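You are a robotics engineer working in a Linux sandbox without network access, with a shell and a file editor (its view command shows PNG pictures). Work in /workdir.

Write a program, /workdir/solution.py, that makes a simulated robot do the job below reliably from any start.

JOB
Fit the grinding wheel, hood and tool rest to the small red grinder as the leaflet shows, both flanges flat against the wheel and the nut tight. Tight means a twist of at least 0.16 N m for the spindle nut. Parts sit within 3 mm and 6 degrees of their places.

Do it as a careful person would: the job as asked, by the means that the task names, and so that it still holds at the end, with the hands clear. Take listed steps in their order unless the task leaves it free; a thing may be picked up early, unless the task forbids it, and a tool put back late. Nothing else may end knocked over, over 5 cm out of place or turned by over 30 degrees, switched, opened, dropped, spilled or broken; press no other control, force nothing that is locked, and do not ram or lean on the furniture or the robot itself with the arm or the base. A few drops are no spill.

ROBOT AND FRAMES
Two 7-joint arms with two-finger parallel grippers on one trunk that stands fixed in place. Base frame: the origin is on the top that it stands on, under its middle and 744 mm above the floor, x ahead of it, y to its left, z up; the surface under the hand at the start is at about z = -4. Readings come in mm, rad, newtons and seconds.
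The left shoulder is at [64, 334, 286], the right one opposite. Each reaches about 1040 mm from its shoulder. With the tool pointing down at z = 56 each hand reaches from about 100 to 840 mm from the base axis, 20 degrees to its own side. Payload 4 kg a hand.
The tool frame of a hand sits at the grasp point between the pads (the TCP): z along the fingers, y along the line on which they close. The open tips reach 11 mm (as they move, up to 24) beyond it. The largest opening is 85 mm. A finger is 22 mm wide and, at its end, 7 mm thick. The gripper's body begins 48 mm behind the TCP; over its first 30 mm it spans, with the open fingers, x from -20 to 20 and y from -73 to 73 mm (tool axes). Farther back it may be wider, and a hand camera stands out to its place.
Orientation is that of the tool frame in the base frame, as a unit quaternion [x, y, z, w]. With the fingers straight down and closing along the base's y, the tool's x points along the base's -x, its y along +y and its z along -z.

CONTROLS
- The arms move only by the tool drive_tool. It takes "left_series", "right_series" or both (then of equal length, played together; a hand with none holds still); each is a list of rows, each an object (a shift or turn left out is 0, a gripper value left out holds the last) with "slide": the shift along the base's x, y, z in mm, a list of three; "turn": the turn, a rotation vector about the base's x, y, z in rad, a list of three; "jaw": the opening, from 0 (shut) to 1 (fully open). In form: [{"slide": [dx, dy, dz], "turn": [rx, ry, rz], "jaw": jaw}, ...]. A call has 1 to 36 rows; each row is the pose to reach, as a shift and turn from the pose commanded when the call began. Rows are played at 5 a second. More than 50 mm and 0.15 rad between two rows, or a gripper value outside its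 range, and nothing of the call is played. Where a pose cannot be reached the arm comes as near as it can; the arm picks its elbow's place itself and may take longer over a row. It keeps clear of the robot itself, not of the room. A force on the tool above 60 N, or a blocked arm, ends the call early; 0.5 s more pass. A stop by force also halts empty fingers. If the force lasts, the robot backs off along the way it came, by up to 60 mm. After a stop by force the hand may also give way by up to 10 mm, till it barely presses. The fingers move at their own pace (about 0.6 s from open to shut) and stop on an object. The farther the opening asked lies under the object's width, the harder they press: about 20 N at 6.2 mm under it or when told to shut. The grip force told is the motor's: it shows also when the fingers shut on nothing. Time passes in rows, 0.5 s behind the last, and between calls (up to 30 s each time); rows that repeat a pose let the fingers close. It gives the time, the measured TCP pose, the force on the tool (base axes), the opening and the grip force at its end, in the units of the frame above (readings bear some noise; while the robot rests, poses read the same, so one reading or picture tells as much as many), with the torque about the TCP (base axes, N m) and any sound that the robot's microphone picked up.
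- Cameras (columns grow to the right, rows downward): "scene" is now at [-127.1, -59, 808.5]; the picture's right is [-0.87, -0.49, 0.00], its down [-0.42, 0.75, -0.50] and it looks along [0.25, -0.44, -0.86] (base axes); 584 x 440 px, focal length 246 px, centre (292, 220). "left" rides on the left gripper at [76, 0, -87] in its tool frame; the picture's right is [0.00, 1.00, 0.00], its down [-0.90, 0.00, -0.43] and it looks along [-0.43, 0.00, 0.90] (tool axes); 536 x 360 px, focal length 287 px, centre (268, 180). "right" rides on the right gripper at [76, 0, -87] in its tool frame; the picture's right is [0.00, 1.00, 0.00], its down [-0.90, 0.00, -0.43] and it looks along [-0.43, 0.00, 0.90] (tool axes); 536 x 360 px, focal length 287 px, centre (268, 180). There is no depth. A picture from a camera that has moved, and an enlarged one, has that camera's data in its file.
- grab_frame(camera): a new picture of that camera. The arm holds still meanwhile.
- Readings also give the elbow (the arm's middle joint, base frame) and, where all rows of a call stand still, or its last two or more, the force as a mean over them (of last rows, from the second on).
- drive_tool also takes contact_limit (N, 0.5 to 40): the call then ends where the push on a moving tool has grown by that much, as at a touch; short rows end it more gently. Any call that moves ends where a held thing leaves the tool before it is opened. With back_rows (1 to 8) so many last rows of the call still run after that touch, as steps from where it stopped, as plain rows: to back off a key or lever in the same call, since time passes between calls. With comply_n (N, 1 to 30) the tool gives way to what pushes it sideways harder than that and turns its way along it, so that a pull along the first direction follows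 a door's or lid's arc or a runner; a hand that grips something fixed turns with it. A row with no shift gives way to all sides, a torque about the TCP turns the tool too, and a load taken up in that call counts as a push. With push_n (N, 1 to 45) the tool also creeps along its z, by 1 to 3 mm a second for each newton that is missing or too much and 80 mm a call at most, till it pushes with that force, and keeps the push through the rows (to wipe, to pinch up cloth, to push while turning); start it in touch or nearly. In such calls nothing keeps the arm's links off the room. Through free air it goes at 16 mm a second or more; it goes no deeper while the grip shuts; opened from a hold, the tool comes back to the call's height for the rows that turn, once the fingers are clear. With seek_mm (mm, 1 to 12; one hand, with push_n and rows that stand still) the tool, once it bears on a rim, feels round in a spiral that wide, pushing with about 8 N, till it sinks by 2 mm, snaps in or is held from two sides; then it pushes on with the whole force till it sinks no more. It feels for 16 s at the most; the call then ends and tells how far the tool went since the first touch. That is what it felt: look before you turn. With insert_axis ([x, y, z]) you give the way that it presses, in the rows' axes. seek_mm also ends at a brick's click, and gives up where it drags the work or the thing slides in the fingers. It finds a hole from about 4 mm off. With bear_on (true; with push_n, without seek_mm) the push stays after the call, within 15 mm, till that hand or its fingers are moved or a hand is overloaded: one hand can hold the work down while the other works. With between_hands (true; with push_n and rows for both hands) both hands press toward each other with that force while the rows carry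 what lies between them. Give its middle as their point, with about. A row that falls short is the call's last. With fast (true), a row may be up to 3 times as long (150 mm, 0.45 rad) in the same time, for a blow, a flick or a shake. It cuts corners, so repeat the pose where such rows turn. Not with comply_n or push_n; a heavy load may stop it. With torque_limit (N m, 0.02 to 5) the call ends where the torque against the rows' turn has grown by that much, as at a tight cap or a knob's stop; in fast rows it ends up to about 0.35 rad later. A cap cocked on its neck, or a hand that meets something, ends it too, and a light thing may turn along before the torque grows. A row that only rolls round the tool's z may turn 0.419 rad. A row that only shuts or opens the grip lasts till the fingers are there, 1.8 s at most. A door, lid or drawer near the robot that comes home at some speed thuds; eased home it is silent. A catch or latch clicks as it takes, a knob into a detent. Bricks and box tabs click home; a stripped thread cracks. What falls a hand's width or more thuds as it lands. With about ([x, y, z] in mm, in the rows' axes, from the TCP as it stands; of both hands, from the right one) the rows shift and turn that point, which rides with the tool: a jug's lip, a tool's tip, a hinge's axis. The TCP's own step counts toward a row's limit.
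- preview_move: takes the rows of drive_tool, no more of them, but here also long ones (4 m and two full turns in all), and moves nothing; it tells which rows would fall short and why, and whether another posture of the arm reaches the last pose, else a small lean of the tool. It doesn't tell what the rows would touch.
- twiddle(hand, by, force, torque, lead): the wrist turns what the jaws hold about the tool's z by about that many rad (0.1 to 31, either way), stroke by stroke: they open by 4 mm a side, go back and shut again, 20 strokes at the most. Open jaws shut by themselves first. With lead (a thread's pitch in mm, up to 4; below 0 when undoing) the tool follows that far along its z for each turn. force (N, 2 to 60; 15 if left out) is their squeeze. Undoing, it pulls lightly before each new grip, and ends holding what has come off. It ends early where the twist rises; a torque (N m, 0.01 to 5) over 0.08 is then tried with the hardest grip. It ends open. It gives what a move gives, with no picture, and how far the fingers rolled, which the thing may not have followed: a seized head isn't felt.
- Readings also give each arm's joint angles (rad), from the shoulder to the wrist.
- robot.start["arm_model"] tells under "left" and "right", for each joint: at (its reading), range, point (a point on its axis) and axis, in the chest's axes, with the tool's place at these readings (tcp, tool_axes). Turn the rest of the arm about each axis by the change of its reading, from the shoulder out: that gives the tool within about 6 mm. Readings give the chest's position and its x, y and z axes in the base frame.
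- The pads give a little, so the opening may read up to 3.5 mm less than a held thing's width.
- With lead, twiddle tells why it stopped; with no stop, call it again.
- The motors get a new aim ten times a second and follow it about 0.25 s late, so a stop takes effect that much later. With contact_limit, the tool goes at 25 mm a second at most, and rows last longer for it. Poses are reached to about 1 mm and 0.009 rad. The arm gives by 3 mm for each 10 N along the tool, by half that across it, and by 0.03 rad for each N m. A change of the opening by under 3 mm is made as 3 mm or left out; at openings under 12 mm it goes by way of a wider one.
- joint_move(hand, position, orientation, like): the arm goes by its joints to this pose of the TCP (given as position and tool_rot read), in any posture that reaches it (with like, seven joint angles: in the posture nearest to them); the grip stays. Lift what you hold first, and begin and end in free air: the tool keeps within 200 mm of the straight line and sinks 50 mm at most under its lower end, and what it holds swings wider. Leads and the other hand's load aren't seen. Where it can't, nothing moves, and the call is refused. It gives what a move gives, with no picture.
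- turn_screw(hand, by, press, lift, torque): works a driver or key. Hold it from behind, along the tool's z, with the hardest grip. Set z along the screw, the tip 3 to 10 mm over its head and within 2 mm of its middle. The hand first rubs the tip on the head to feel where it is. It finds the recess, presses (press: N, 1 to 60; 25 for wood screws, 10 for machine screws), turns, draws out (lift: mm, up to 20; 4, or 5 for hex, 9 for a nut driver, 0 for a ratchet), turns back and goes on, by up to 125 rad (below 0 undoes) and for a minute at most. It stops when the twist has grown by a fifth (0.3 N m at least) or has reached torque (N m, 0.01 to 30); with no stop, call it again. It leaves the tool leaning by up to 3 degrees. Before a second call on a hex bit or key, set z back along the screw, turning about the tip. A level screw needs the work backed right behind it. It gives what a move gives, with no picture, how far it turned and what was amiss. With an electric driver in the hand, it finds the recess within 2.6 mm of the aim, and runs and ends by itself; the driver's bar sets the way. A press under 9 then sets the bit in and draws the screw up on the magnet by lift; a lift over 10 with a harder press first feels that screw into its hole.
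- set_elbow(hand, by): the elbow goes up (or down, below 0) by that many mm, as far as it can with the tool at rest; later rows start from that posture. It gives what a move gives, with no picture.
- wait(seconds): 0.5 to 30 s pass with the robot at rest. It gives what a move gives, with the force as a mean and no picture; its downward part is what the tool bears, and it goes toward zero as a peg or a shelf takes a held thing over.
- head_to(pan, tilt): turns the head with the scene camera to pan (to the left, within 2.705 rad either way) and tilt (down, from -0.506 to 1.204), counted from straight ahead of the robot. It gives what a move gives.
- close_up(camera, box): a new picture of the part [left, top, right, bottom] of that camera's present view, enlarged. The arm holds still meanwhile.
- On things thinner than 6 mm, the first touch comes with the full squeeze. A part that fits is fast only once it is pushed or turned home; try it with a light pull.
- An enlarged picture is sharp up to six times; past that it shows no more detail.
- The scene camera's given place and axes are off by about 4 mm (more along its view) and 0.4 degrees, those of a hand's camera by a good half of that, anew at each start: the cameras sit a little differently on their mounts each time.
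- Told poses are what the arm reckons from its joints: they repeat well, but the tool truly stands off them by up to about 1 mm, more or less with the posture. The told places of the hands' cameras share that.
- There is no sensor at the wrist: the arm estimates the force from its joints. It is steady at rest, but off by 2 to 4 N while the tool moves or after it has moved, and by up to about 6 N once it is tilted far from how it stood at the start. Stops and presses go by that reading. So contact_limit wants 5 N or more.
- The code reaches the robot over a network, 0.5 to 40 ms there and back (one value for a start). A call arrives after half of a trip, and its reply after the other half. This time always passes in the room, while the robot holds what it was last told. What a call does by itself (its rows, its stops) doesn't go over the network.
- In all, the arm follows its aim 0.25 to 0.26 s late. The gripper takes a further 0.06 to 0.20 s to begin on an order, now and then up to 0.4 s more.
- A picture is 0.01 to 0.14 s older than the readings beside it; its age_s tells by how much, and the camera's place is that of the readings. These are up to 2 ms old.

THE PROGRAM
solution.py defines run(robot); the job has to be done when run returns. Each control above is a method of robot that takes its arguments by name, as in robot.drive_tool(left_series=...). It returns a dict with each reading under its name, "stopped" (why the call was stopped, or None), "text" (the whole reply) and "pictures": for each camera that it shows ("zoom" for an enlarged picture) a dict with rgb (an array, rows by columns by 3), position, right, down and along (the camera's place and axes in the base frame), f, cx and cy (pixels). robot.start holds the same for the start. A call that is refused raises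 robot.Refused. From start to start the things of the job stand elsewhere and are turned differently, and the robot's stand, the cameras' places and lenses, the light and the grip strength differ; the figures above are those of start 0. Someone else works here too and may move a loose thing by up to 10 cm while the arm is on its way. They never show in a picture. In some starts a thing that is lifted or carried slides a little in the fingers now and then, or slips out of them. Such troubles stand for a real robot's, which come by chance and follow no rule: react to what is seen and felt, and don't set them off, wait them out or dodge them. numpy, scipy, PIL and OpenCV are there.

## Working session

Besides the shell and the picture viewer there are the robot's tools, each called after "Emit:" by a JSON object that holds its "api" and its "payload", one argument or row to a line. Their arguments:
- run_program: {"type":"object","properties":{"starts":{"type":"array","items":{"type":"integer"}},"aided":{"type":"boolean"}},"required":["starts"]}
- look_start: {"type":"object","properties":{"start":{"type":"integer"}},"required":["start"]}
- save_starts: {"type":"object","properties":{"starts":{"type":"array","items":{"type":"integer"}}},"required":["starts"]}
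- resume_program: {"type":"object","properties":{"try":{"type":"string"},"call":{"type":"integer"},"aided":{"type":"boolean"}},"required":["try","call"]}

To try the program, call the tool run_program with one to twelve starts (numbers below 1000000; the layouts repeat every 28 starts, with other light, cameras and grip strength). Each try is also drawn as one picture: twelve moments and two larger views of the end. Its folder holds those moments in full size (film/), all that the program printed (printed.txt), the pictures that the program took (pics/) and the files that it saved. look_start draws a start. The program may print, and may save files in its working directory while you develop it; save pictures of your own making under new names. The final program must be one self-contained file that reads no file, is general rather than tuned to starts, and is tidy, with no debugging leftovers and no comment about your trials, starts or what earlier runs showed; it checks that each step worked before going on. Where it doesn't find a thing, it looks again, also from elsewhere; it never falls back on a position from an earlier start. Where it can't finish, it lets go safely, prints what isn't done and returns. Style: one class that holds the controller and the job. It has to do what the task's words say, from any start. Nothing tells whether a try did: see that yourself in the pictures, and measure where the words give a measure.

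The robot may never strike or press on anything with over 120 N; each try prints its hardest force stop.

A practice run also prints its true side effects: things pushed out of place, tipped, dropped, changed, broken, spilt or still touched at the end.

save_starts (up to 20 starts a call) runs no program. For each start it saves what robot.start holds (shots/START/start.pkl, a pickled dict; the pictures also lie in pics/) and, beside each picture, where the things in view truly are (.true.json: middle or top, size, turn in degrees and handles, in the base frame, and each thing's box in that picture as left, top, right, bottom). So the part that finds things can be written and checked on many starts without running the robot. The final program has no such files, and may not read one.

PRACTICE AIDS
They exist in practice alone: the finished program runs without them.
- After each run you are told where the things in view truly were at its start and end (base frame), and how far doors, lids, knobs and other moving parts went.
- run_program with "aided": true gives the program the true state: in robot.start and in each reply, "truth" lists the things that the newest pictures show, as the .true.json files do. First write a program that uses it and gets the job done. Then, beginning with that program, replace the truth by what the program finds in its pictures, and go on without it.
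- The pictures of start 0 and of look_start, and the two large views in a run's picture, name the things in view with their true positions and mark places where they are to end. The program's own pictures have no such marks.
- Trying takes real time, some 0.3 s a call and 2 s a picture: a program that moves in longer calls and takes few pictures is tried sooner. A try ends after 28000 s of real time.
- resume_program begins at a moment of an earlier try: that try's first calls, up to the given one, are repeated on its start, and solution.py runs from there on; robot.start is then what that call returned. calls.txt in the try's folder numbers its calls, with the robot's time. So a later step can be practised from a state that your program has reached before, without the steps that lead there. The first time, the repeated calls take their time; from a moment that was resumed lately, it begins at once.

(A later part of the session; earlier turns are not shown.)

```bash
cd /workdir && wc -l src/*.py && cat src/g_job.py
```

```text
   95 src/a_geom.py
  116 src/b_shape.py
  121 src/c_kit.py
  280 src/d_vision.py
  107 src/e_arm.py
  106 src/f_grasp.py
  918 src/g_job.py
 1743 total
# ---------------------------------------------------------------- the job

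COARSE, FINE = (5, 3, 2, 1.2, 0.7, 0.4), (2, 1.3, 0.8, 0.5, 0.3, 0.15)
IMPOSSIBLE, REGRASP, GENTLE, TIGHT = 9, 3, 14, 0.16
READY = shift(360, 0, 120) @ DOWN
Held = collections.namedtuple("Held", "name pose width")


class Trouble(Exception):
    """A step did not work."""


class Stuck(Trouble):
    """The arm does not get where it should."""


class Lost(Trouble):
    """A thing is nowhere to be found."""


MISHAPS = (Trouble, ValueError)  # the latter comes from pictures that nothing can be made of


class Fitter:
    """Drives the robot, keeps track of where things are, and does the job."""

    def __init__(self, robot):
        self.robot, self.state = robot, robot.start
        self.hand, self.parked, self.held = HANDS[0], set(), None
        self.aim = {hand: self.tool(hand) for hand in HANDS}
        self.shoulder = {hand: np.array([*robot.start["arm_model"][hand]["point"][0][:2], 0])
                         + robot.start["chest position"] for hand in HANDS}
        self.home = {hand: polar(self.shoulder[hand], self.aim[hand], 0)[0] for hand in HANDS}
        self.lens = {hand: inverse(self.aim[hand]) @ view_of(robot.start["pictures"][hand])["camera"]
                     for hand in HANDS}
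        self.mount = {camera: np.eye(4) for camera in (*HANDS, "scene")}
        self.size, self.bench, self.racked = 1.0, -4.0, list(STACK)
        self.things = {"bench": (BENCH, shift(z=self.bench)), "trunk": (TRUNK, np.eye(4))}
        self.open_room, self.bare, self.blocked = np.zeros(len(COMPASS)), [], []
        for hand in HANDS:
            self.things[hand] = (COLUMN, shift(*self.shoulder[hand][:2]) @ turn(-np.pi / 2 * Y))
            self.note_open([self.shoulder[hand], self.aim[hand][:3, 3], -200 * X])

    # ------------------------------------------------------------ moving

    def call(self, control, **arguments):
        try:
            reply = getattr(self.robot, control)(**arguments)
        except self.robot.Refused as refusal:
            raise Stuck(f"{control} was refused: {refusal}") from refusal
        if "right_position" in reply:
            self.state = reply
        return reply

    def tool(self, hand=None):
        hand = hand or self.hand
        return pose_of(self.state[hand + "_position"], Rotation.from_quat(self.state[hand + "_tool_rot"]).as_matrix())

    def reading(self, name):
        return np.array(self.state[f"{self.hand}_{name}"])

    def lag(self):
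        """The shift and turn by which the tool stands off its aim."""
        return difference(self.aim[self.hand], self.tool())

    def play(self, poses, opening=None, **feeling):
        """Drives the working hand through the poses. Only a move that feels its way may end early."""
        jaw = {} if opening is None else {"jaw": float(min(opening / FULL_OPENING, 1))}
        for first in range(0, len(poses), 36):
            steps = [difference(self.aim[self.hand], pose) for pose in poses[first:first + 36]]
            rows = [{"slide": slide.tolist(), "turn": spin.tolist(), **jaw} for slide, spin in steps]
            stopped = self.call("drive_tool", **{self.hand + "_series": rows}, **feeling)["stopped"]
            self.aim[self.hand] = self.tool() if stopped else nudged(self.aim[self.hand], *steps[-1])
            if self.held and abs(self.reading("gripper_width") - self.held.width) > 1.5:
                self.held = self.held._replace(width=self.reading("gripper_width"))
                raise Trouble(f"the {self.held.name} has slipped")
            if stopped and not feeling:
                raise Stuck(stopped)
            if stopped:
                return

    def move(self, goal, step=40, **options):
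        """Drives the working hand to the goal in a straight line, by so many mm a row."""
        start = self.aim[self.hand]
        slide, spin = difference(start, goal)
        count = int(max(np.linalg.norm(slide), 290 * np.linalg.norm(spin)) / step) + 1
        self.play([nudged(start, slide * k / count, spin * k / count) for k in range(1, count + 1)], **options)

    def slide(self, way, **options):
        self.move(nudged(self.aim[self.hand], way), **options)

    def jaw(self, opening):
        self.play([self.aim[self.hand]], opening)

    def by_joints(self, goal, joints):
        stopped = self.call("joint_move", hand=self.hand, position=goal[:3, 3].tolist(),
                            orientation=Rotation.from_matrix(goal[:3, :3]).as_quat().tolist(),
                            like=(joints * JOINT_SIGNS[self.hand]).tolist())["stopped"]
        self.aim[self.hand] = self.tool() if stopped else goal
        if stopped:
            raise Stuck(stopped)

    def posture(self, course):
        """Joint angles for the first pose of a course, with the upper arm not rolled over."""
        joints = strain(self.shoulder[self.hand], np.array([course]))[1][0]
        if abs(joints[2]) > np.pi / 2:
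            joints[:3] = wrap(joints[0] + np.pi), -joints[1], wrap(joints[2] + np.pi)
        return joints

    def travel(self, course, opening=None):
        """Takes the working hand up, round its shoulder and down to the first pose of a course."""
        shoulder, goal, joints = self.shoulder[self.hand], course[0], self.posture(course)
        last_joint = self.reading("joint angles")[6] * JOINT_SIGNS[self.hand][6]
        ends = [(self.aim[self.hand], last_joint), (goal, joints[6])]

        def arc(level, hump, sag, sway, count):
            start, end = (polar(shoulder, shift(z=max(level - pose[2, 3], 0)) @ pose, last) for pose, last in ends)
            values = np.linspace(start, end, count)
            values[:, :3] += np.outer(np.sin(np.linspace(0, np.pi, count)), (sway, -sag * values[:, 1].mean(), hump))
            return [from_polar(shoulder, row) for row in values]

        shapes = np.array([(level, hump, *bow) for level in np.geomspace(55, 480, 14) for hump in (0, 130)
                           for bow in ((0, 0), (0.25, 0), (-0.3, 0), (0, 0.3), (0, -0.3))])
        arcs = np.array([arc(*shape, 14) for shape in shapes])
        crowding = self.crowding(arcs, hand_balls(self.held.width if self.held else FULL_OPENING) + (0, 0, 0, 6, 15))
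        if self.held:
            crowding += self.crowding(shift(z=-12) @ arcs, self.load_balls())
        stretch = strain(shoulder, arcs.reshape(-1, 1, 4, 4))[0].reshape(len(arcs), -1)
        tightest = crowding.max(1).clip(min(crowding[0, [0, -1]].max(), 1))
        best = np.argmin(tightest + crowding.mean(1) + 0.3 * (stretch.mean(1) + stretch.max(1).clip(1))
                         + np.abs(shapes) @ (0.002, 0.002, 0.2, 0.3))
        step = GENTLE if self.held or tightest[best] > 0.8 else 40
        strides = np.linalg.norm([difference(*pair) for pair in itertools.pairwise(arc(*shapes[best], 21))], axis=2)
        poses = arc(*shapes[best], int(20 * (strides * (1, 300)).max() / step) + 2)
        try:
            self.move(poses[0], step)
            self.call("set_elbow", hand=self.hand, by=400)  # an elbow left to one side winds the shoulder up
            self.play(poses[1:], opening)
            self.arrive(self.posture([poses[-1], *course]))
            self.move(goal, step)
            self.arrive(joints)
        except Stuck:
            self.blocked.append(goal)
            raise

    def arrive(self, joints):
        """Finishes by the joints a move that fell short, unless something is in the way."""
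        (slide, spin), force = self.lag(), self.reading("contact_force")
        if np.linalg.norm(force) > 22:
            self.move(nudged(self.tool(), 30 * unit(force)), GENTLE)
            raise Stuck("something is in the hand's way")
        if np.linalg.norm(slide) > 2.2 or np.linalg.norm(spin) > 0.03:
            goal, self.aim[self.hand] = self.aim[self.hand], self.tool()
            self.by_joints(goal, joints)

    def fold(self, goal, joints):
        """Goes through free air by the joints, or in a straight line where the robot finds no such way."""
        try:
            self.by_joints(goal, joints)
        except Stuck:
            self.move(goal)

    def park(self):
        """Folds the working arm up over its column, on the side where it began."""
        base = shift(*self.shoulder[self.hand]) @ turn(self.home[self.hand] * Z)
        if self.parked or self.aim[self.hand][2, 3] < 300:
            self.travel([base @ READY])
        self.fold(base @ shift(z=UPPER_ARM) @ turn(0.3 * Y) @ shift(z=FOREARM) @ turn(1.8 * Y)
                  @ shift(z=HAND) @ ABOUT_FACE, np.array([self.home[self.hand], 0, 0, 0.3, 0, 1.8, 0]))
        self.parked.add(self.hand)

    def use(self, hand):
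        """Makes this hand the working one, with the other out of the way."""
        if hand != self.hand and self.hand not in self.parked:
            self.park()
        self.hand = hand
        if hand in self.parked:
            ready = shift(*self.shoulder[hand]) @ turn(self.home[hand] * Z) @ READY
            self.fold(ready, self.posture([ready]))
            self.parked.remove(hand)

    # ------------------------------------------------------------ keeping clear

    def note_open(self, points, margin=110):
        """Widens the part of the room that is known to be free of walls."""
        self.open_room = np.maximum(self.open_room, (points @ COMPASS.T).max(0) + margin)

    def beyond(self, points):
        """How far points lie outside the open room."""
        return (points @ COMPASS.T - self.open_room).max(-1)

    def room(self, points, enough=np.inf, skip=()):
        """How far points are from the nearest thing."""
        return functools.reduce(np.minimum, (gaps(*thing, points, enough)
                                             for name, thing in self.things.items() if name not in skip))

    def load_balls(self):
        """Balls that wrap the held part, in the form of the hand's."""
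        points = carry(self.held.pose, PARTS[self.held.name].model["edge"][::5, :3])
        return np.column_stack([points, np.full((len(points), 2), 6)])

    def overhung(self):
        """Whether the hand or its load would meet the grinder or the wheel on the way straight up."""
        points = carry(self.tool(), np.vstack([hand_balls(self.held.width), self.load_balls()])[:, :3])
        others = self.things.keys() - {"grinder", "wheel"}
        return self.room(points + np.arange(15, 130, 8)[:, None, None] * Z, skip=others).min() < 0

    def crowding(self, tools, balls, skip=()):
        """A cost for each tool pose, by how near the balls that it carries come to anything."""
        points = balls[:, :3] @ np.swapaxes(tools[..., :3, :3], -1, -2) + tools[..., None, :3, 3]
        radii, wanted = balls[:, 3:].T
        large = radii > 0.4 * radii.max()
        beyond = self.beyond(points[..., large, :]) + radii[large]
        return (squeeze(self.room(points, radii + wanted, skip) - radii, wanted).max(-1)
                + (beyond.max(-1).clip(0) / 25) ** 2)

    def effort(self, courses, widths, skip=()):
        """The cost of each course for each hand, with the fingers at these openings."""
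        courses = np.array(courses)
        balls = np.unique(np.vstack([hand_balls(width) for width in widths]), axis=0)
        crowding = self.crowding(courses, balls, skip).max(1)
        for pose in self.blocked:
            crowding += 3 * np.exp(-(((courses - pose) / (0.4, 0.4, 0.4, 40)) ** 2).sum((2, 3))).max(1)
        return np.array([strain(self.shoulder[hand], courses)[0] + crowding for hand in HANDS])

    def choose(self, costs):
        """Takes up the hand with the cheapest option, and returns that option's number."""
        costs = costs + [[0.4 * (hand in self.parked)] for hand in HANDS]
        side, option = np.unravel_index(costs.argmin(), costs.shape)
        if costs[side, option] > IMPOSSIBLE:
            raise Trouble("neither hand gets there")
        self.use(HANDS[side])
        return option

    # ------------------------------------------------------------ looking

    def picture(self, camera=None, box=None):
        camera = camera or self.hand
        screens = [thing for name, thing in self.things.items() if name not in ("bench", "trunk")]
        if camera in HANDS:
            screens += [self.things["trunk"], (fingers(self.state[camera + "_gripper_width"]), self.tool(camera))]
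        if box is None:
            picture = self.call("grab_frame", camera=camera)["pictures"][camera]
        else:
            picture = self.call("close_up", camera=camera, box=box)["pictures"]["zoom"]
        return dict(view_of(picture, self.mount[camera], screens), source=camera)

    def blank_view(self):
        """The working hand's camera as it stands now, for choosing a close-up without a new picture."""
        return dict(view_of(self.robot.start["pictures"][self.hand]), source=self.hand,
                    camera=self.tool() @ self.lens[self.hand] @ self.mount[self.hand])

    def enlarge(self, view, points, margin):
        """A close-up, from where the view was taken, of these points and margin mm round them."""
        frame = np.array(view["rgb"].shape[1::-1])
        pixels = project(view, points)
        margin *= view["f"] / np.linalg.norm(np.mean(points, 0) - view["camera"][:3, 3])
        low, high = (pixels.min(0) - margin).clip(0, frame), (pixels.max(0) + margin).clip(0, frame)
        extent = frame * np.clip(((high - low) / frame).max(), 0.2, 1)
        corner = ((low + high - extent) / 2).clip(0, frame - extent)
        return self.picture(view["source"], [int(edge) for edge in (*corner, *(corner + extent))])

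    def calibrate(self):
        """Finds how the working hand's camera sits on its mount, from where it sees the fingers."""
        shots = []
        for opening, box in ((30, [148, 160, 388, 320]), (FULL_OPENING, None)):
            self.jaw(opening)
            view = dict(self.picture(box=box), screens=())
            shots.append((view, fingers(float(self.reading("gripper_width"))), self.tool()))

        def mount(values):
            return shift(*values[:3]) @ turn_about(110 * Z, values[3:])

        def attempt(guess):
            values, counts = fit(lambda trial: [(dict(view, camera=view["camera"] @ guess @ mount(trial)), *rest)
                                                for view, *rest in shots], (3, 3, 4, 0.002, 0.002, 0.004), (3, *FINE))
            return share(counts), guess @ mount(values)

        guesses = [shift(z=along) for along in (-4, 4)]
        self.mount[self.hand] = self.mount[self.hand] @ best_of(map(attempt, guesses))[1]

    def look_at(self, points, distance, earlier=(), lowest=0):
        """Brings a hand camera to where it sees the points, away from the earlier views if it can."""
        target = np.mean(points, 0)
        ways = [(0, 0)] + list(itertools.product((0.3, 0.6), np.arange(8) * np.pi / 4))
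< truncated lines 295-630 >
...h + 70 and self.overhung():
            self.move(goal @ APPROACH[0], step=8)
        else:
            self.slide(32 * Z, step=8)

    def forget(self, name):
        """Strikes a part off the map, and returns its last pose."""
        self.racked = [part for part in self.racked if part != name]
        return self.things.pop(name)[1]

    def set_down(self, goal):
        """Brings the held part to a pose on the bench."""
        tool = goal @ inverse(rigid(self.held.pose))
        self.travel([shift(z=30) @ tool, tool])
        self.move(shift(z=-1.5) @ tool, step=2, contact_limit=7)

    def let_go(self):
        """Opens the fingers a little and draws the hand back along them."""
        if self.held:
            self.things[self.held.name] = (PARTS[self.held.name].model, self.tool() @ self.held.pose)
            self.held = None
        self.move(self.tool())
        self.jaw(self.reading("gripper_width") + PLAY)
        self.move(self.aim[self.hand] @ APPROACH[1], step=10)

    def free_hand(self):
        """Leaves what the hand still holds where it cannot fall, and draws the hand back."""
        for _ in range(3):
            try:
                if self.held and self.reading("gripper_width") > 1 and not (
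                        self.held.name in STACK and self.on_spindle(self.tool() @ self.held.pose)):
                    name, pose, width = self.held
                    goals = self.resting_poses(name, self.tool()[:3, 3])
                    costs = self.ease(name, goals, [Grasp(inverse(rigid(pose)), float(width), 0)], after=APPROACH)
                    self.set_down(goals[costs[HANDS.index(self.hand)].argmin()])
                return self.let_go()
            except Trouble as trouble:
                print(trouble)

    # ------------------------------------------------------------ fitting a part

    def measure_held(self):
        """Measures, in the same pictures, how the part has slid or swung in the fingers and where the grinder is."""
        name, tool = self.held.name, self.tool()
        model, guess = PARTS[name].model, tool @ self.held.pose
        wide = self.picture()
        views = [wide, self.enlarge(wide, carry(guess, model["edge"][:, :3]), 20)]
        pads = tool @ shift(z=tip_reach(self.held.width) - 7) @ turn(np.arctan2(-tool[2, 0], -tool[2, 2]) * Y)

        def slipped(slip, swing, give=1, flip=ALONE):
            spread = (0.04 + abs(swing), 0.3, 0.03 + 2 * give, 0.007, 0.0005 + 0.05 * give, 0.003, 0.005)
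            start, local = pads @ shift(z=slip) @ turn(swing * Y), inverse(pads) @ guess @ flip
            confirmed, moved = refine(views[1:], [(model, local)], start, spread, FINE, pads[:3, :3])
            placed, doubt = rigid(moved) @ local, 0.15 + 0.003 * slip + 0.1 * (abs(swing) + (flip is ABOUT_FACE))
            return confirmed + resemblance(views[1], model, placed) - give * doubt, placed

        swings = [0] if name in STACK else (0, -0.12, 0.12)
        best = best_of([slipped(0, 0, give=0), slipped(0, 0, flip=ABOUT_FACE)]
                       + [slipped(slip, swing) for slip in range(0, 28, 4) for swing in swings])
        if best[0] < 1.2:
            swings = np.linspace(-1.5, 1.5, 16)
            best = best_of([best] + [slipped(slip, swing) for slip in (0, 6, 12) for swing in swings])
        confirmed, pose = best
        if confirmed < 0.6:
            raise Trouble(f"the {name} does not show in the fingers")
        self.held = self.held._replace(pose=inverse(tool) @ pose)
        if np.linalg.norm(difference(guess, pose)[1]) > 0.3:
            raise Trouble(f"the {name} is the wrong way round in the fingers")
        for view in views:
            view["screens"].append((model, pose))
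        self.remeasure_grinder(views)

    def remeasure_grinder(self, views):
        confirmed, pose = refine(views, [(GRINDER, ALONE)], self.things["grinder"][1],
                                 (0.5, 0.5, 0, 0, 0, 0.001, 0), FINE)
        if confirmed > 0.3:
            self.things["grinder"] = (GRINDER, pose)

    def short_of(self, home, way):
        """How far the tool stands from a pose, along the way back from it."""
        return difference(home, self.tool())[0] @ way

    def push_home(self, home, way, margin, guided=np.inf):
        """Pushes the held part on, and lets the hand feel round where it catches within the guided stretch.
        Tells whether it got within margin of home."""
        for _ in range(5):
            self.slide((margin - 3 - self.short_of(home, way)) * way, step=2, contact_limit=9)
            self.move(nudged(self.tool(), -5 * way), step=2)
            if self.short_of(home, way) > margin and self.lag()[0] @ way > 2.2:
                if self.short_of(home, way) > guided:
                    break
                self.play([self.tool()] * 5, push_n=10, seek_mm=5, insert_axis=(-way).tolist())
            if self.short_of(home, way) < margin:
                return self.short_of(home, way) > -8
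        return False

    def ease_on_wheel(self, home, way):
        """The wheel would tip in the fingers under a push, so it is tried lightly on the bush, place by place."""
        meeting = PARTS["wheel"].width * self.size
        for across, up, _ in (0 * Z, *circle(0, 1.6)[1::3], *circle(0, 3)[::2]):
            end = nudged(home, across * np.cross(way, Z) + up * Z)
            self.move(nudged(end, (meeting + 3) * way), step=3)
            self.move(nudged(end, (meeting - 6) * way), step=2)
            if self.lag()[0] @ way < 2.4:
                self.move(nudged(self.tool(), -(self.short_of(home, way) + 1) * way), step=2)
                if self.short_of(home, way) < 4.5:
                    return True
        return False

    def start_thread(self, way):
        """Turns the nut onto the thread, and tells by a light pull whether it has taken."""
        self.slide(-3.5 * way, step=2)
        self.play([self.round_spindle(-0.12 * k) @ self.aim[self.hand] for k in range(1, 6)])
        self.move(nudged(self.tool(), 5 * way), step=2)
        return self.lag()[0] @ way < -2.5

    def insert(self, name, goal):
        """Brings the held part to its seat."""
        rolled = inverse(self.way_in(name)[0]) @ goal
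        self.travel(self.stages(name) @ goal @ inverse(rigid(self.held.pose)))
        for aside in (0, 0, 0) if name in STACK else (0, *circle(0, 3.5)[1::3], *circle(0, 7)[::2]):
            self.measure_held()
            seat, way, gate = self.way_in(name)
            home = nudged(seat, aside) @ rolled @ inverse(rigid(self.held.pose))
            self.move(nudged(home, (gate + 4) * way), GENTLE)
            if name == "wheel":
                done = self.ease_on_wheel(home, way)
            elif name == "nut":
                done = self.push_home(home, way, gate - 4.5) and self.start_thread(way)
            else:
                done = self.push_home(home, way, 3, np.inf if name in STACK else gate / 2)
            if done:
                return
            self.slide((gate + 10 - self.short_of(home, way)) * way, step=4)
        self.blocked.append(home)
        raise Trouble(f"the {name} does not go to its seat")

    def off_seat(self, name):
        """How far, in mm and rad, a part stood from its seat when it was last seen."""
        seat, middle = self.way_in(name)[0], shift(*self.size * PARTS[name].model["middle"])
        offsets = np.linalg.norm([difference(seat @ middle, pose @ middle)
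                                  for pose in likenesses(name, self.things[name][1])], axis=2)
        return offsets[offsets[:, 1].argmin()]

    def seated(self, name):
        """A ring may stand out as long as the outer flange is still to push it home; the hood has play."""
        distance, angle = self.off_seat(name)
        return distance < (11 if name in STACK[:-2] else 6 if name == "hood" else 4.5) and angle < 0.105

    def inspect(self, name):
        """Looks at a part that should be on its seat, and tells how far off it is."""
        seat, way, _ = self.way_in(name)
        if name in STACK:
            guess = nudged(seat, difference(seat, self.things[name][1])[0] @ way * way)
            spread = (1, 0.2, 0.1, 0, 0.01, 0.01, 0)
        else:
            guess, spread = seat, (0.3, 0.5, 0.5, 0.01, 0.002, 0.01, 0) if name == "hood" else (1, 1, 0, 0, 0, 0.02, 0)
        self.sight(name, guess, spread, seat[:3, :3])
        return self.off_seat(name)[0]

    # ------------------------------------------------------------ tightening the nut

    def reach_nut(self):
        """Puts the open fingers round the nut, and returns the poses of a stroke that turns it."""
        seat, width = self.way_in("nut")[0], PARTS["nut"].width * self.size
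        options = [(shift(x=out) @ turn(lean * Y) @ side @ DOWN @ shift(z=over - tip_reach(width)),
                    np.linspace(middle + sweep / 2, middle - sweep / 2, int(sweep / 0.14) + 2),
                    out / 10 + 2 * lean ** 2 + 0.5 * (side is ABOUT_FACE) - sweep + middle ** 2 - over / 20)
                   for out, over in ((4, 8), (8, 8)) for lean in (0, 0.2, 0.4) for side in (ALONE, ABOUT_FACE)
                   for sweep in (1.2, 0.8, 0.5) for middle in (0, -0.3, 0.3, -0.6, 0.6)]
        courses = [[seat @ turn(rolls[0] * X) @ tool @ APPROACH[1],
                    *(seat @ turn(roll * X) @ tool for roll in (rolls[0], rolls.mean(), rolls[-1]))]
                   for tool, rolls, _ in options]
        choice = self.choose(self.effort(courses, (width, width + PLAY), ["nut"]) + [cost for *_, cost in options])
        tool, rolls, _ = options[choice]
        self.travel(courses[choice], FULL_OPENING)
        self.remeasure_grinder([self.picture()])
        stroke = [self.way_in("nut")[0] @ turn(roll * X) @ tool for roll in rolls]
        self.move(stroke[0], GENTLE, opening=width + PLAY)
        return stroke

    def turn_nut(self, stroke, push):
        """Grips, turns, opens and goes back, till the strokes come to half a turn."""
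        for _ in range(0, 22, len(stroke) - 1):
            self.jaw(0)
            self.play([nudged(pose, -push * self.way_in("nut")[1]) for pose in stroke[1:]])
            self.jaw(PARTS["nut"].width * self.size + PLAY)
            self.play(stroke[-2::-1])

    def thumb_nut(self, stroke, press):
        """Presses one pad of the open hand on the nut's rim, harder than a weak grip can, and draws it along.
        Returns the twist that the nut bears, in N m."""
        radius = PARTS["nut"].radius * self.size
        aside, sink = FULL_OPENING / 2 - radius - 2, tip_reach(2 * radius) - tip_reach(FULL_OPENING)
        options = [(pose @ shift(0, side * aside, sink), side * pose[:3, 1]) for pose in stroke[:6] for side in (-1, 1)]
        costs = self.effort([[pose] for pose, _ in options], [FULL_OPENING], ["nut"])[HANDS.index(self.hand)]
        pose, onto = options[np.argmin(costs + [abs(onto[2]) for _, onto in options])]
        along = np.cross(self.way_in("nut")[1], onto)
        self.jaw(FULL_OPENING)
        self.move(pose, GENTLE)
        idle = self.reading("contact_force")
        for depth in range(6, 24, 2):
            self.move(nudged(pose, depth * onto), step=3)
            if (idle - self.reading("contact_force")) @ onto > press:
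                break
        self.slide(12 * along, step=2)
        drag = (idle - self.reading("contact_force")) @ along
        self.slide(-depth * onto, step=3)
        self.move(stroke[0], GENTLE)
        return drag * radius / 1000

    def tighten(self):
        """Turns the nut down till it is seen to go no farther, and bears more twist than is asked."""
        stroke = self.reach_nut()
        gap, stalls, tight = self.inspect("nut"), 0, False
        while not tight and stalls < 5:
            self.turn_nut(stroke[:5] if gap < 2 else stroke, 1 if gap < 6 else 3)
            before = self.things["nut"][1]
            gap = self.inspect("nut")
            advance = difference(self.things["nut"][1], before)[0] @ self.way_in("nut")[1]
            stalls = 0 if advance > 0.35 else stalls + 1
            tight = stalls and gap < 3 and self.thumb_nut(stroke, 24 + 3 * stalls) > 1.4 * TIGHT
        if gap > 3:
            raise Trouble("the nut does not run down the thread")
        if not tight:
            print("the nut turns no farther, but its twist reads low")
        self.move(self.aim[self.hand] @ APPROACH[1], step=10)

    # ------------------------------------------------------------ the whole job

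    def recover(self, name):
        """Empties the hand and looks for a part afresh, outward from where it last was."""
        self.free_hand()
        if self.held:
            raise Trouble(f"the {name} cannot be put down")
        if name in self.racked:
            with contextlib.suppress(Lost):
                self.find("rack", [self.things["rack"][1][:3, 3]])
        last = self.forget(name)
        middle = carry(last, PARTS[name].model["middle"])
        try:
            self.locate(name, [middle, middle, *circle(middle, 170)[::4], *circle(middle, 360)[::2], middle], [last])
        finally:
            self.things.setdefault(name, (PARTS[name].model, last))

    def advance(self, name):
        """Takes a part one step toward its seat. Tells whether it is fitted then."""
        if not (self.on_spindle(self.things[name][1]) if name == "nut" else self.seated(name)):
            plan = self.plan(name)
            self.take(name, plan)
            if not plan.final:
                self.set_down(plan.goal)
                self.let_go()
                return False
            self.insert(name, plan.goal)
            self.let_go()
        if name == "nut":
            self.tighten()
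        self.jaw(FULL_OPENING)
        self.inspect(name)
        if not self.seated(name):
            raise Trouble(f"the {name} is off its seat")
        self.note(name, self.way_in(name)[0] @ sized(self.size))
        return True

    def fit_part(self, name):
        amiss = False
        for _ in range(24):
            try:
                if amiss:
                    self.recover(name)
                amiss = False
                if self.advance(name):
                    return
            except Lost:
                raise
            except MISHAPS as trouble:
                print(trouble)
                amiss = True
        raise Trouble(f"the {name} cannot be fitted")

    def work(self):
        left = list(PARTS)
        try:
            self.prepare()
            self.survey()
            while left:
                self.fit_part(left[0])
                left.pop(0)
            self.look_at(carry(self.things["grinder"][1], WORKPLACE), 300)
            self.fit_part("hood")  # it sits loose, and may have been touched since
        except MISHAPS as trouble:
            print(f"{trouble}; not fitted: {', '.join(left) or 'nothing'}")
            self.free_hand()


def run(robot):
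    Fitter(robot).work()
```

```bash
cd /workdir && cat src/e_arm.py && cat mk.sh && cat hook.py
```

```text
# ---------------------------------------------------------------- the robot

UPPER_ARM, FOREARM, HAND, FULL_OPENING = 420.8, 314.3, 309.6, 85.0
JOINT_SIGNS = {"right": np.array([1, 1, -1, 1, -1, 1, -1]), "left": np.array([-1, 1, 1, 1, 1, 1, 1])}
SWIVELS = np.linspace(-1.0, 1.0, 11)
TRUNK = model_of(block((-80, -48, 0), (50, 48, 170)) + block((-200, -25, 170), (25, 25, 700))
                 + block((-260, -110, 700), (-40, 110, 900)))
COLUMN = model_of(drum(0, 50, 700, 50) + drum(0, 75, 8, 75))
BENCH = model_of(block((-3000, -3000, -100), (3000, 3000, 0)))


def tip_reach(width):
    """How far the finger tips stand beyond the TCP at this opening."""
    return np.sqrt(57.5 ** 2 - (width / 2 - 5.7) ** 2) - 33.4


@functools.lru_cache(None)
def fingers(width):
    """The gripper as its own camera sees it, in the tool's frame."""
    tip, half, pieces = tip_reach(width), width / 2, []
    for side in (-1, 1):
        inner, seam, outer, root = side * half, side * (half + 1.6), side * (half + 6.65), tip - 37.5
        for y in (inner, seam, outer):
            pieces += line((11, y, root + 1), (11, y, tip - 3), 2)
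        pieces += line((-11, inner, root + 12), (-11, inner, tip - 3), 2)
        pieces += line((-8, inner, tip), (8, inner, tip), 2) + line((-10, inner, root), (10, inner, root), 2)
        for z in (root, tip - 3.45):
            pieces += line((11, seam, z), (11, outer, z), 1)
        for x, near, far, low, high in ((11, 0, 6.65, root, tip), (9, 6.65, 14, root, tip - 17),
                                        (19.5, 3, 45, -80, root - 1)):
            y = sorted((side * (half + near), side * (half + far)))
            pieces += block((-x, y[0], low), (x, y[1], high))
    return model_of(pieces)


def hand_balls(width):
    """Balls that wrap the hand, in the tool's frame: place, radius and the room wanted round each."""
    tip, half = tip_reach(width), width / 2
    rows = [(0, 0, z, 46, 35) for z in range(-120, -280, -48)] + [(0, 0, -HAND, 56, 35)]
    for side in (-1, 1):
        rows += [(x * wide, side * (half + y), tip - z, 1, 2)
                 for x in (-1, 0, 1) for y in (1, 6) for wide, z in ((10, 1), (10, 8), (10, 20), (10, 36))]
        rows += [(x, side * (half + 9), tip - 50, 5, 3) for x in (-14.5, 14.5)]
        rows += [(0, side * (half + 9), tip - 28, 7, 5), (0, side * (half + 15), tip - 50, 14, 6)]
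        rows += [(x, side * y, -50, 2, 6) for x in (-18, 18) for y in (8, 35, 62)]
        rows += [(0, side * y, -75, 22, 12) for y in (16, 51)]
        rows += [(side * 20, 0, -98, 22, 14), (70, side * 25, -105, 28, 25)]
    return np.array(rows, float)


def roll_bend_roll(axes):
    return np.stack([np.arctan2(axes[..., 1, 2], axes[..., 0, 2]), np.arccos(axes[..., 2, 2].clip(-1, 1)),
                     np.arctan2(axes[..., 2, 1], -axes[..., 2, 0])], -1)


def solve_arm(shoulder, tools):
    """Joint angles by tool pose and swivel of the elbow, and the wrist's distance by tool pose."""
    wrists = tools[:, :3, 3] - HAND * tools[:, :3, 2] - shoulder
    distance = np.linalg.norm(wrists, axis=1)
    span = distance.clip(110, UPPER_ARM + FOREARM - 0.01)[:, None, None]
    out = unit(wrists)[:, None]
    side = unit(np.cross(Z, out))
    along = (UPPER_ARM ** 2 - FOREARM ** 2 + span ** 2) / (2 * span)
    bow = np.cos(SWIVELS)[:, None] * np.cross(out, side) + np.sin(SWIVELS)[:, None] * side
    elbows = along * out + np.sqrt(UPPER_ARM ** 2 - along ** 2) * bow
    upper, fore = unit(elbows), unit(wrists[:, None] - elbows)
    hinge = unit(np.cross(upper, fore))
    wrist_axes = np.stack([np.cross(hinge, fore), hinge, fore], -2) @ (tools[:, None, :3, :3] * [-1, -1, 1])
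    return np.concatenate([roll_bend_roll(np.stack([np.cross(hinge, upper), hinge, upper], -1)),
                           np.arccos((upper * fore).sum(-1, keepdims=True).clip(-1, 1)),
                           roll_bend_roll(wrist_axes)], -1), distance


def squeeze(room, wanted):
    """A cost that is 0 with the room wanted, 1 with none, and soars beyond."""
    lack = 1 - room / wanted
    return lack.clip(0, 1) ** 2 + (lack > 1) * (8 + 2 * lack)


def strain(shoulder, courses):
    """How hard each course, a series of tool poses, is on the joints; and the posture to begin it in."""
    joints, distance = solve_arm(shoulder, courses.reshape(-1, 4, 4))
    joints = joints.reshape(*courses.shape[:2], len(SWIVELS), 7)
    distance = distance.reshape(*courses.shape[:2], 1)
    rolls = np.abs(np.unwrap(joints[..., 4::2], axis=1))
    cost = (squeeze(distance - 249, 35) + squeeze(726 - distance, 50) + squeeze(2.0 - joints[..., 5], 0.2)
            + squeeze(joints[..., 5] - 0.15, 0.3) + squeeze(2.98 - rolls, 0.3).sum(-1)).max(1) + SWIVELS ** 2
    return cost.min(1), joints[np.arange(len(cost)), 0, cost.argmin(1)]


def polar(shoulder, tool, last_joint):
    """A tool pose as the wrist's bearing, distance and height, and the tool's tilt and spin seen from
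    there. The spin is counted the way the last joint is wound."""
    wrist = tool[:3, 3] - HAND * tool[:3, 2] - shoulder
    bearing = np.arctan2(wrist[1], wrist[0])
    facing = turn(-bearing * Z) @ tool @ DOWN
    tilt = unit(np.cross(Z, facing[:3, 2])) * np.arccos(facing[2, 2].clip(-1, 1))
    spin = wrap(heading(turn(-tilt) @ facing) + last_joint) - last_joint
    return np.array([bearing, np.hypot(*wrist[:2]), wrist[2], *tilt[:2], spin])


def from_polar(shoulder, values):
    bearing, distance, height, tilt_x, tilt_y, spin = values
    return (shift(*shoulder) @ turn(bearing * Z) @ shift(distance, 0, height) @ turn((tilt_x, tilt_y, 0))
            @ turn(spin * Z) @ DOWN @ shift(z=HAND))


#!/bin/bash
cd /workdir; if [ "$1" = final ]; then cat src/[a-z]_*.py > solution.py; else cat src/[a-z]_*.py hook.py $1 > solution.py; fi; python -m py_compile solution.py && (python -m pyflakes solution.py 2>/dev/null | head; wc -l solution.py)


# ---- dev hook
import pickle, time, traceback, sys, builtins
_max = builtins.max
np.set_printoptions(suppress=True, precision=1, linewidth=200)
_log = open('log.txt', 'w'); _F = {'n': 0, 'self': None, 'last': None}
def P(*a):
    builtins.print('%4d %5.0f' % (len(_F.get('rec', [])), _F['self'].state['time_s'] if _F['self'] else 0), *a, file=_log, flush=True)
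def _ps(T): return '%s y%.1f t%.1f k%.3f' % (T[:3, 3], np.degrees(heading(T)), np.degrees(np.arccos(rigid(T)[2, 2].clip(-1, 1))), np.linalg.norm(T[:3, 0]))
def _overlay(view, items, k=1.0):
    im = np.ascontiguousarray((255 * (view['rgb'][:, :, ::-1] / 255.) ** .8).astype(np.uint8))
    for model, pose in items:
        f = probe(view, model, pose, .5)
        if not f: continue
        ok = (f['weights'] * (np.abs(f['offsets']) < max(1, .25 * f['zoom']))).max(1)
        for p, o in zip(f['pixels'], ok):
            cv2.circle(im, tuple(((p - .5) * 16).astype(int).tolist()), 14, (0, 255, 0) if o > .4 else (255, 0, 255), -1, cv2.LINE_AA, 4)
    return cv2.resize(im, (536, 360))
_fit = fit
def _ov(tag, S, extra=''):
    V = {}
    for v, m, p in S: V.setdefault(id(v['rgb']), (v, []))[1].append((m, p))
    _F['n'] += 1; counts = np.array([support(*e) for e in S])
    cv2.imwrite('o%03d_%s.jpg' % (_F['n'], tag.replace(' ', '')), np.hstack([_overlay(*x) for x in list(V.values())[-2:]]))
    P('  fit', _F['n'], tag, 'share %.2f' % share(counts), int(counts[:, 1].sum()), _ps(S[0][2]), 'f%d' % S[-1][0]['f'], extra)
def fit(scene, spread, blurs):
    values, counts = _fit(scene, spread, blurs)
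    fr = sys._getframe(1)
    while fr.f_code.co_name not in vars(Fitter): fr = fr.f_back
    if fr.f_code.co_name in ('spot', 'measure_grinder'): _ov(fr.f_code.co_name + '_' + str(fr.f_locals.get('name', '')), scene(values))
    return values, counts
_best_of = best_of
def best_of(results):
    r = _best_of(results); fr = sys._getframe(1); L = fr.f_locals; n = fr.f_code.co_name
    vs = {'sight': lambda: [L['zoom']], 'second_look': lambda: L['both'], 'measure_held': lambda: L['views'][1:]}.get(n)
    if vs:
        T = r[-1]; nm = L.get('name') or _F['self'].held.name
        _ov(n + '_' + nm, [(v, PARTS[nm].model, T) for v in vs()], 'min %.2f ' % r[1] + _cmp(0, nm, T) if n == 'second_look' else 'score %.2f' % r[0])
    return r
_search = search
def search(*a, **k):
    t = time.process_time(); r = _search(*a, **k); P('  search %.1fs' % (time.process_time() - t), ['%.2f' % s for s, _ in r[:5]]); return r
_NAMES = {'collar': 'spacer collar', 'inner flange': 'wheel flange', 'outer flange': 'wheel flange', 'bush': 'reducing bush', 'wheel': 'grinding wheel', 'nut': 'spindle nut', 'hood': 'wheel hood', 'tool rest': 'tool rest', 'rack': 'wheel rack', 'leaflet': 'leaflet', 'holder': 'peg holder'}
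_MID = {'inner flange': (-2.5, 0, 0), 'outer flange': (2.5, 0, 0), 'hood': (0, 23.3, 9.7), 'tool rest': (0, 0, -24.1), 'rack': (0, 0, 16), 'leaflet': (0, 0, 132.5), 'holder': (0, 0, 17)}
def _cmp(self, name, pose):
    key = 'leaflet' if 'leaflet' in name else name
    T = [t for t in _F.get('truth', []) if t['name'] == _NAMES.get(key)]
    if not T: return ''
    c = carry(pose, _MID.get(key, (0, 0, 0))); t = min(T, key=lambda t: np.linalg.norm(c - t['centre']))
    return 'ERR %s true %s yaw %s tilt %s' % (c - t['centre'], t['centre'], t['yaw'], t['tilt'])
def _wrap(name, after=None):
    f = getattr(Fitter, name, None)
    if f is None: return
    def g(self, *a, **k):
        _F['self'] = self
        try: r = f(self, *a, **k)
        except MISHAPS as e:
            if _F['last'] is not e: P('!!', name, e, traceback.format_exc() if isinstance(e, ValueError) else '')
            _F['last'] = e; raise
        if after: after(self, r, *a, **k)
        return r
    setattr(Fitter, name, g)
def _call(self, r, control, **k):
    _F.setdefault('rec', []).append((control, k, {a: ({c: {x: y for x, y in p.items() if x != 'rgb'} for c, p in b.items()} if a == 'pictures' else b) for a, b in r.items()}))
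    if r.get('truth'):
        names = {t['name'] for t in r['truth']}
        _F['truth'] = [t for t in _F.get('truth', []) if t['name'] not in names or t['name'] == 'leaflet' and t not in r['truth']] + r['truth']
    ex = [l for l in r['text'].split('\n') if not l.startswith(('left', 'right', 'chest', 'head', 'time'))]
    if ex and control in ('drive_tool', 'joint_move', 'wait'): P('  text', control, ex)
_wrap('call', _call)
_wrap('note', lambda s, r, name, pose: P('note', name, _ps(pose), _cmp(s, name, pose)))
_wrap('find_leaflets', lambda s, r, *a: [P('note leaflet 0', _ps(p), _cmp(s, n, p)) for n, (_, p) in s.things.items() if 'leaflet' in n])
_wrap('by_joints', lambda s, r, g, j: P('  jm', s.hand, sys._getframe(2).f_code.co_name, g[:3, 3], j, s.reading('joint angles') * JOINT_SIGNS[s.hand]))
_wrap('travel', lambda s, r, c, *a, **k: P('  travel', s.hand, c[0][:3, 3], 'tilt %.2f' % np.arccos(-c[0][2, 2].clip(-1, 1)), s.reading('joint angles') * JOINT_SIGNS[s.hand], 'plan', s.posture(c)))
_tilt = lambda T: np.degrees(np.arccos(-T[2, 2].clip(-1, 1)))
_wrap('plan', lambda s, r, n: P('PLAN', n, r.hand, 'final' if r.final else 'REGRASP ' + _ps(r.goal), 'w%.0f c%.1f' % r.grasp[1:], 'tips', carry(r.grasp.tool, (0, 0, tip_reach(r.grasp.width))), 'z', r.grasp.tool[:3, 2], 'x', r.grasp.tool[:3, 0], 'tilts %.0f %.0f' % (_tilt(r.start @ r.grasp.tool), _tilt(r.goal @ r.grasp.tool))))
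_wrap('sight', lambda s, r, n, *a, **k: P('sight', n, _ps(r), _cmp(s, n, r)))
_wrap('close_look', lambda s, r, n, v, m: _ov('close_' + n, [(r[1], PARTS[n].model, r[2][0])], 'res %.2f ' % r[0] + _cmp(s, n, r[2][0])))
_wrap('inspect', lambda s, r, n: P('OFF', n, '%.1f %.3f' % tuple(s.off_seat(n)), (inverse(s.way_in(n)[0]) @ s.things[n][1])[:3, 3]))
_wrap('measure_held', lambda s, r: P('held', s.held[0], s.held[1][:3, 3], _cmp(s, s.held[0], s.tool() @ s.held[1]), 'G', _ps(s.things['grinder'][1])))
def _pushed(s, r, home, *a):
    R = s.at_grinder()[:3, :3]; P('push', r, difference(home, s.tool())[0] @ R, 'F', s.reading('contact_force') @ R, _cmp(s, s.held[0], s.tool() @ s.held[1]))
_wrap('push_home', _pushed); _wrap('ease_on_wheel', _pushed)
_wrap('feel_spindle', lambda s, r: P('feel %.1f' % r, s.reading('contact_force'), s.lag()[0]))
_wrap('start_thread', lambda s, r, w: P('thread', r, '%.1f' % (s.lag()[0] @ w)))
_th = Fitter.thumb_nut
def _th2(s, stroke, press):
    log = []; c = s.call
    def call(control, **k):
        r = c(control, **k); A = s.tool()[:3, :3]
        log.append('%s' % np.round(s.reading('contact_force') @ A).astype(int)); return r
    s.call = call
    try: r = _th(s, stroke, press)
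    finally: del s.call
    P('THUMB %.2f' % r, 'press', press, ''.join(log)); _F.setdefault('tw', []).append('%.2f' % r); return r
Fitter.thumb_nut = _th2
_wrap('tighten', lambda s, r: P('TWISTS', *_F.pop('tw', [])))
for _n in ('take', 'insert', 'find', 'locate', 'set_down', 'let_go', 'advance', 'measure_grinder', 'recover'): _wrap(_n)
def _pic(s, v, *a, **k):
    if _F.get('keep'): _F.setdefault('views', []).append((len(_F['rec']), {k: (cv2.imencode('.png', x.astype(np.uint8))[1] if k == 'rgb' else x) for k, x in v.items() if k != 'tone'}, _F.get('truth'), s.size, s.bench))
_wrap('picture', _pic)
_MODELS = dict({n: p.model for n, p in PARTS.items()}, G=GRINDER, R=RACK, H=HOLDER, B=BENCH, T=TRUNK, C=COLUMN, L=LEAFLET)
def _save(self, tag):
    d = {k: v for k, v in vars(self).items() if k not in ('robot', 'state')}; d['held'] = d['held'] and tuple(d['held'])
    with open('state_%s.pkl' % tag.replace(' ', ''), 'wb') as f:
        p = pickle.Pickler(f); p.persistent_id = lambda o: next((n for n, m in _MODELS.items() if o is m), None); p.dump((len(_F['rec']), d))
def _load(f):
    u = pickle.Unpickler(f); u.persistent_load = _MODELS.get; return u.load()
def _case(name):
    f = getattr(Fitter, name)
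    def g(self, *a, **k):
        d = {k: (dict(v) if isinstance(v, dict) else v) for k, v in vars(self).items() if k not in ('robot', 'bare')}; d['held'] = d['held'] and tuple(d['held']); d['state'].pop('pictures', 0)
        _F.setdefault('cases', []).append((name, len(_F['rec']), d, a)); return f(self, *a, **k)
    setattr(Fitter, name, g)
for _n in ('measure_held', 'inspect', 'plan'): _case(_n)
_fp0 = Fitter.fit_part
def _fp1(self, name): _save(self, name); return _fp0(self, name)
Fitter.fit_part = _fp1
_run = run
def run(robot):
    t = time.process_time()
    try: _run(robot)
    except Exception:
        P(traceback.format_exc()); builtins.print(traceback.format_exc()[-100:])
    P('cpu %.0f' % (time.process_time() - t))
    if _F.get('cases'):
        with open('cases.pkl', 'wb') as f:
            p = pickle.Pickler(f); p.persistent_id = lambda o: next((n for n, m in _MODELS.items() if o is m), None); p.dump(_F['cases'])
    pickle.dump(({a: ({c: {x: y for x, y in p.items() if x != 'rgb'} for c, p in b.items()} if a == 'pictures' else b) for a, b in robot.start.items()}, _F.get('rec')), open('rec.pkl', 'wb'))
_F['keep'] = True
```

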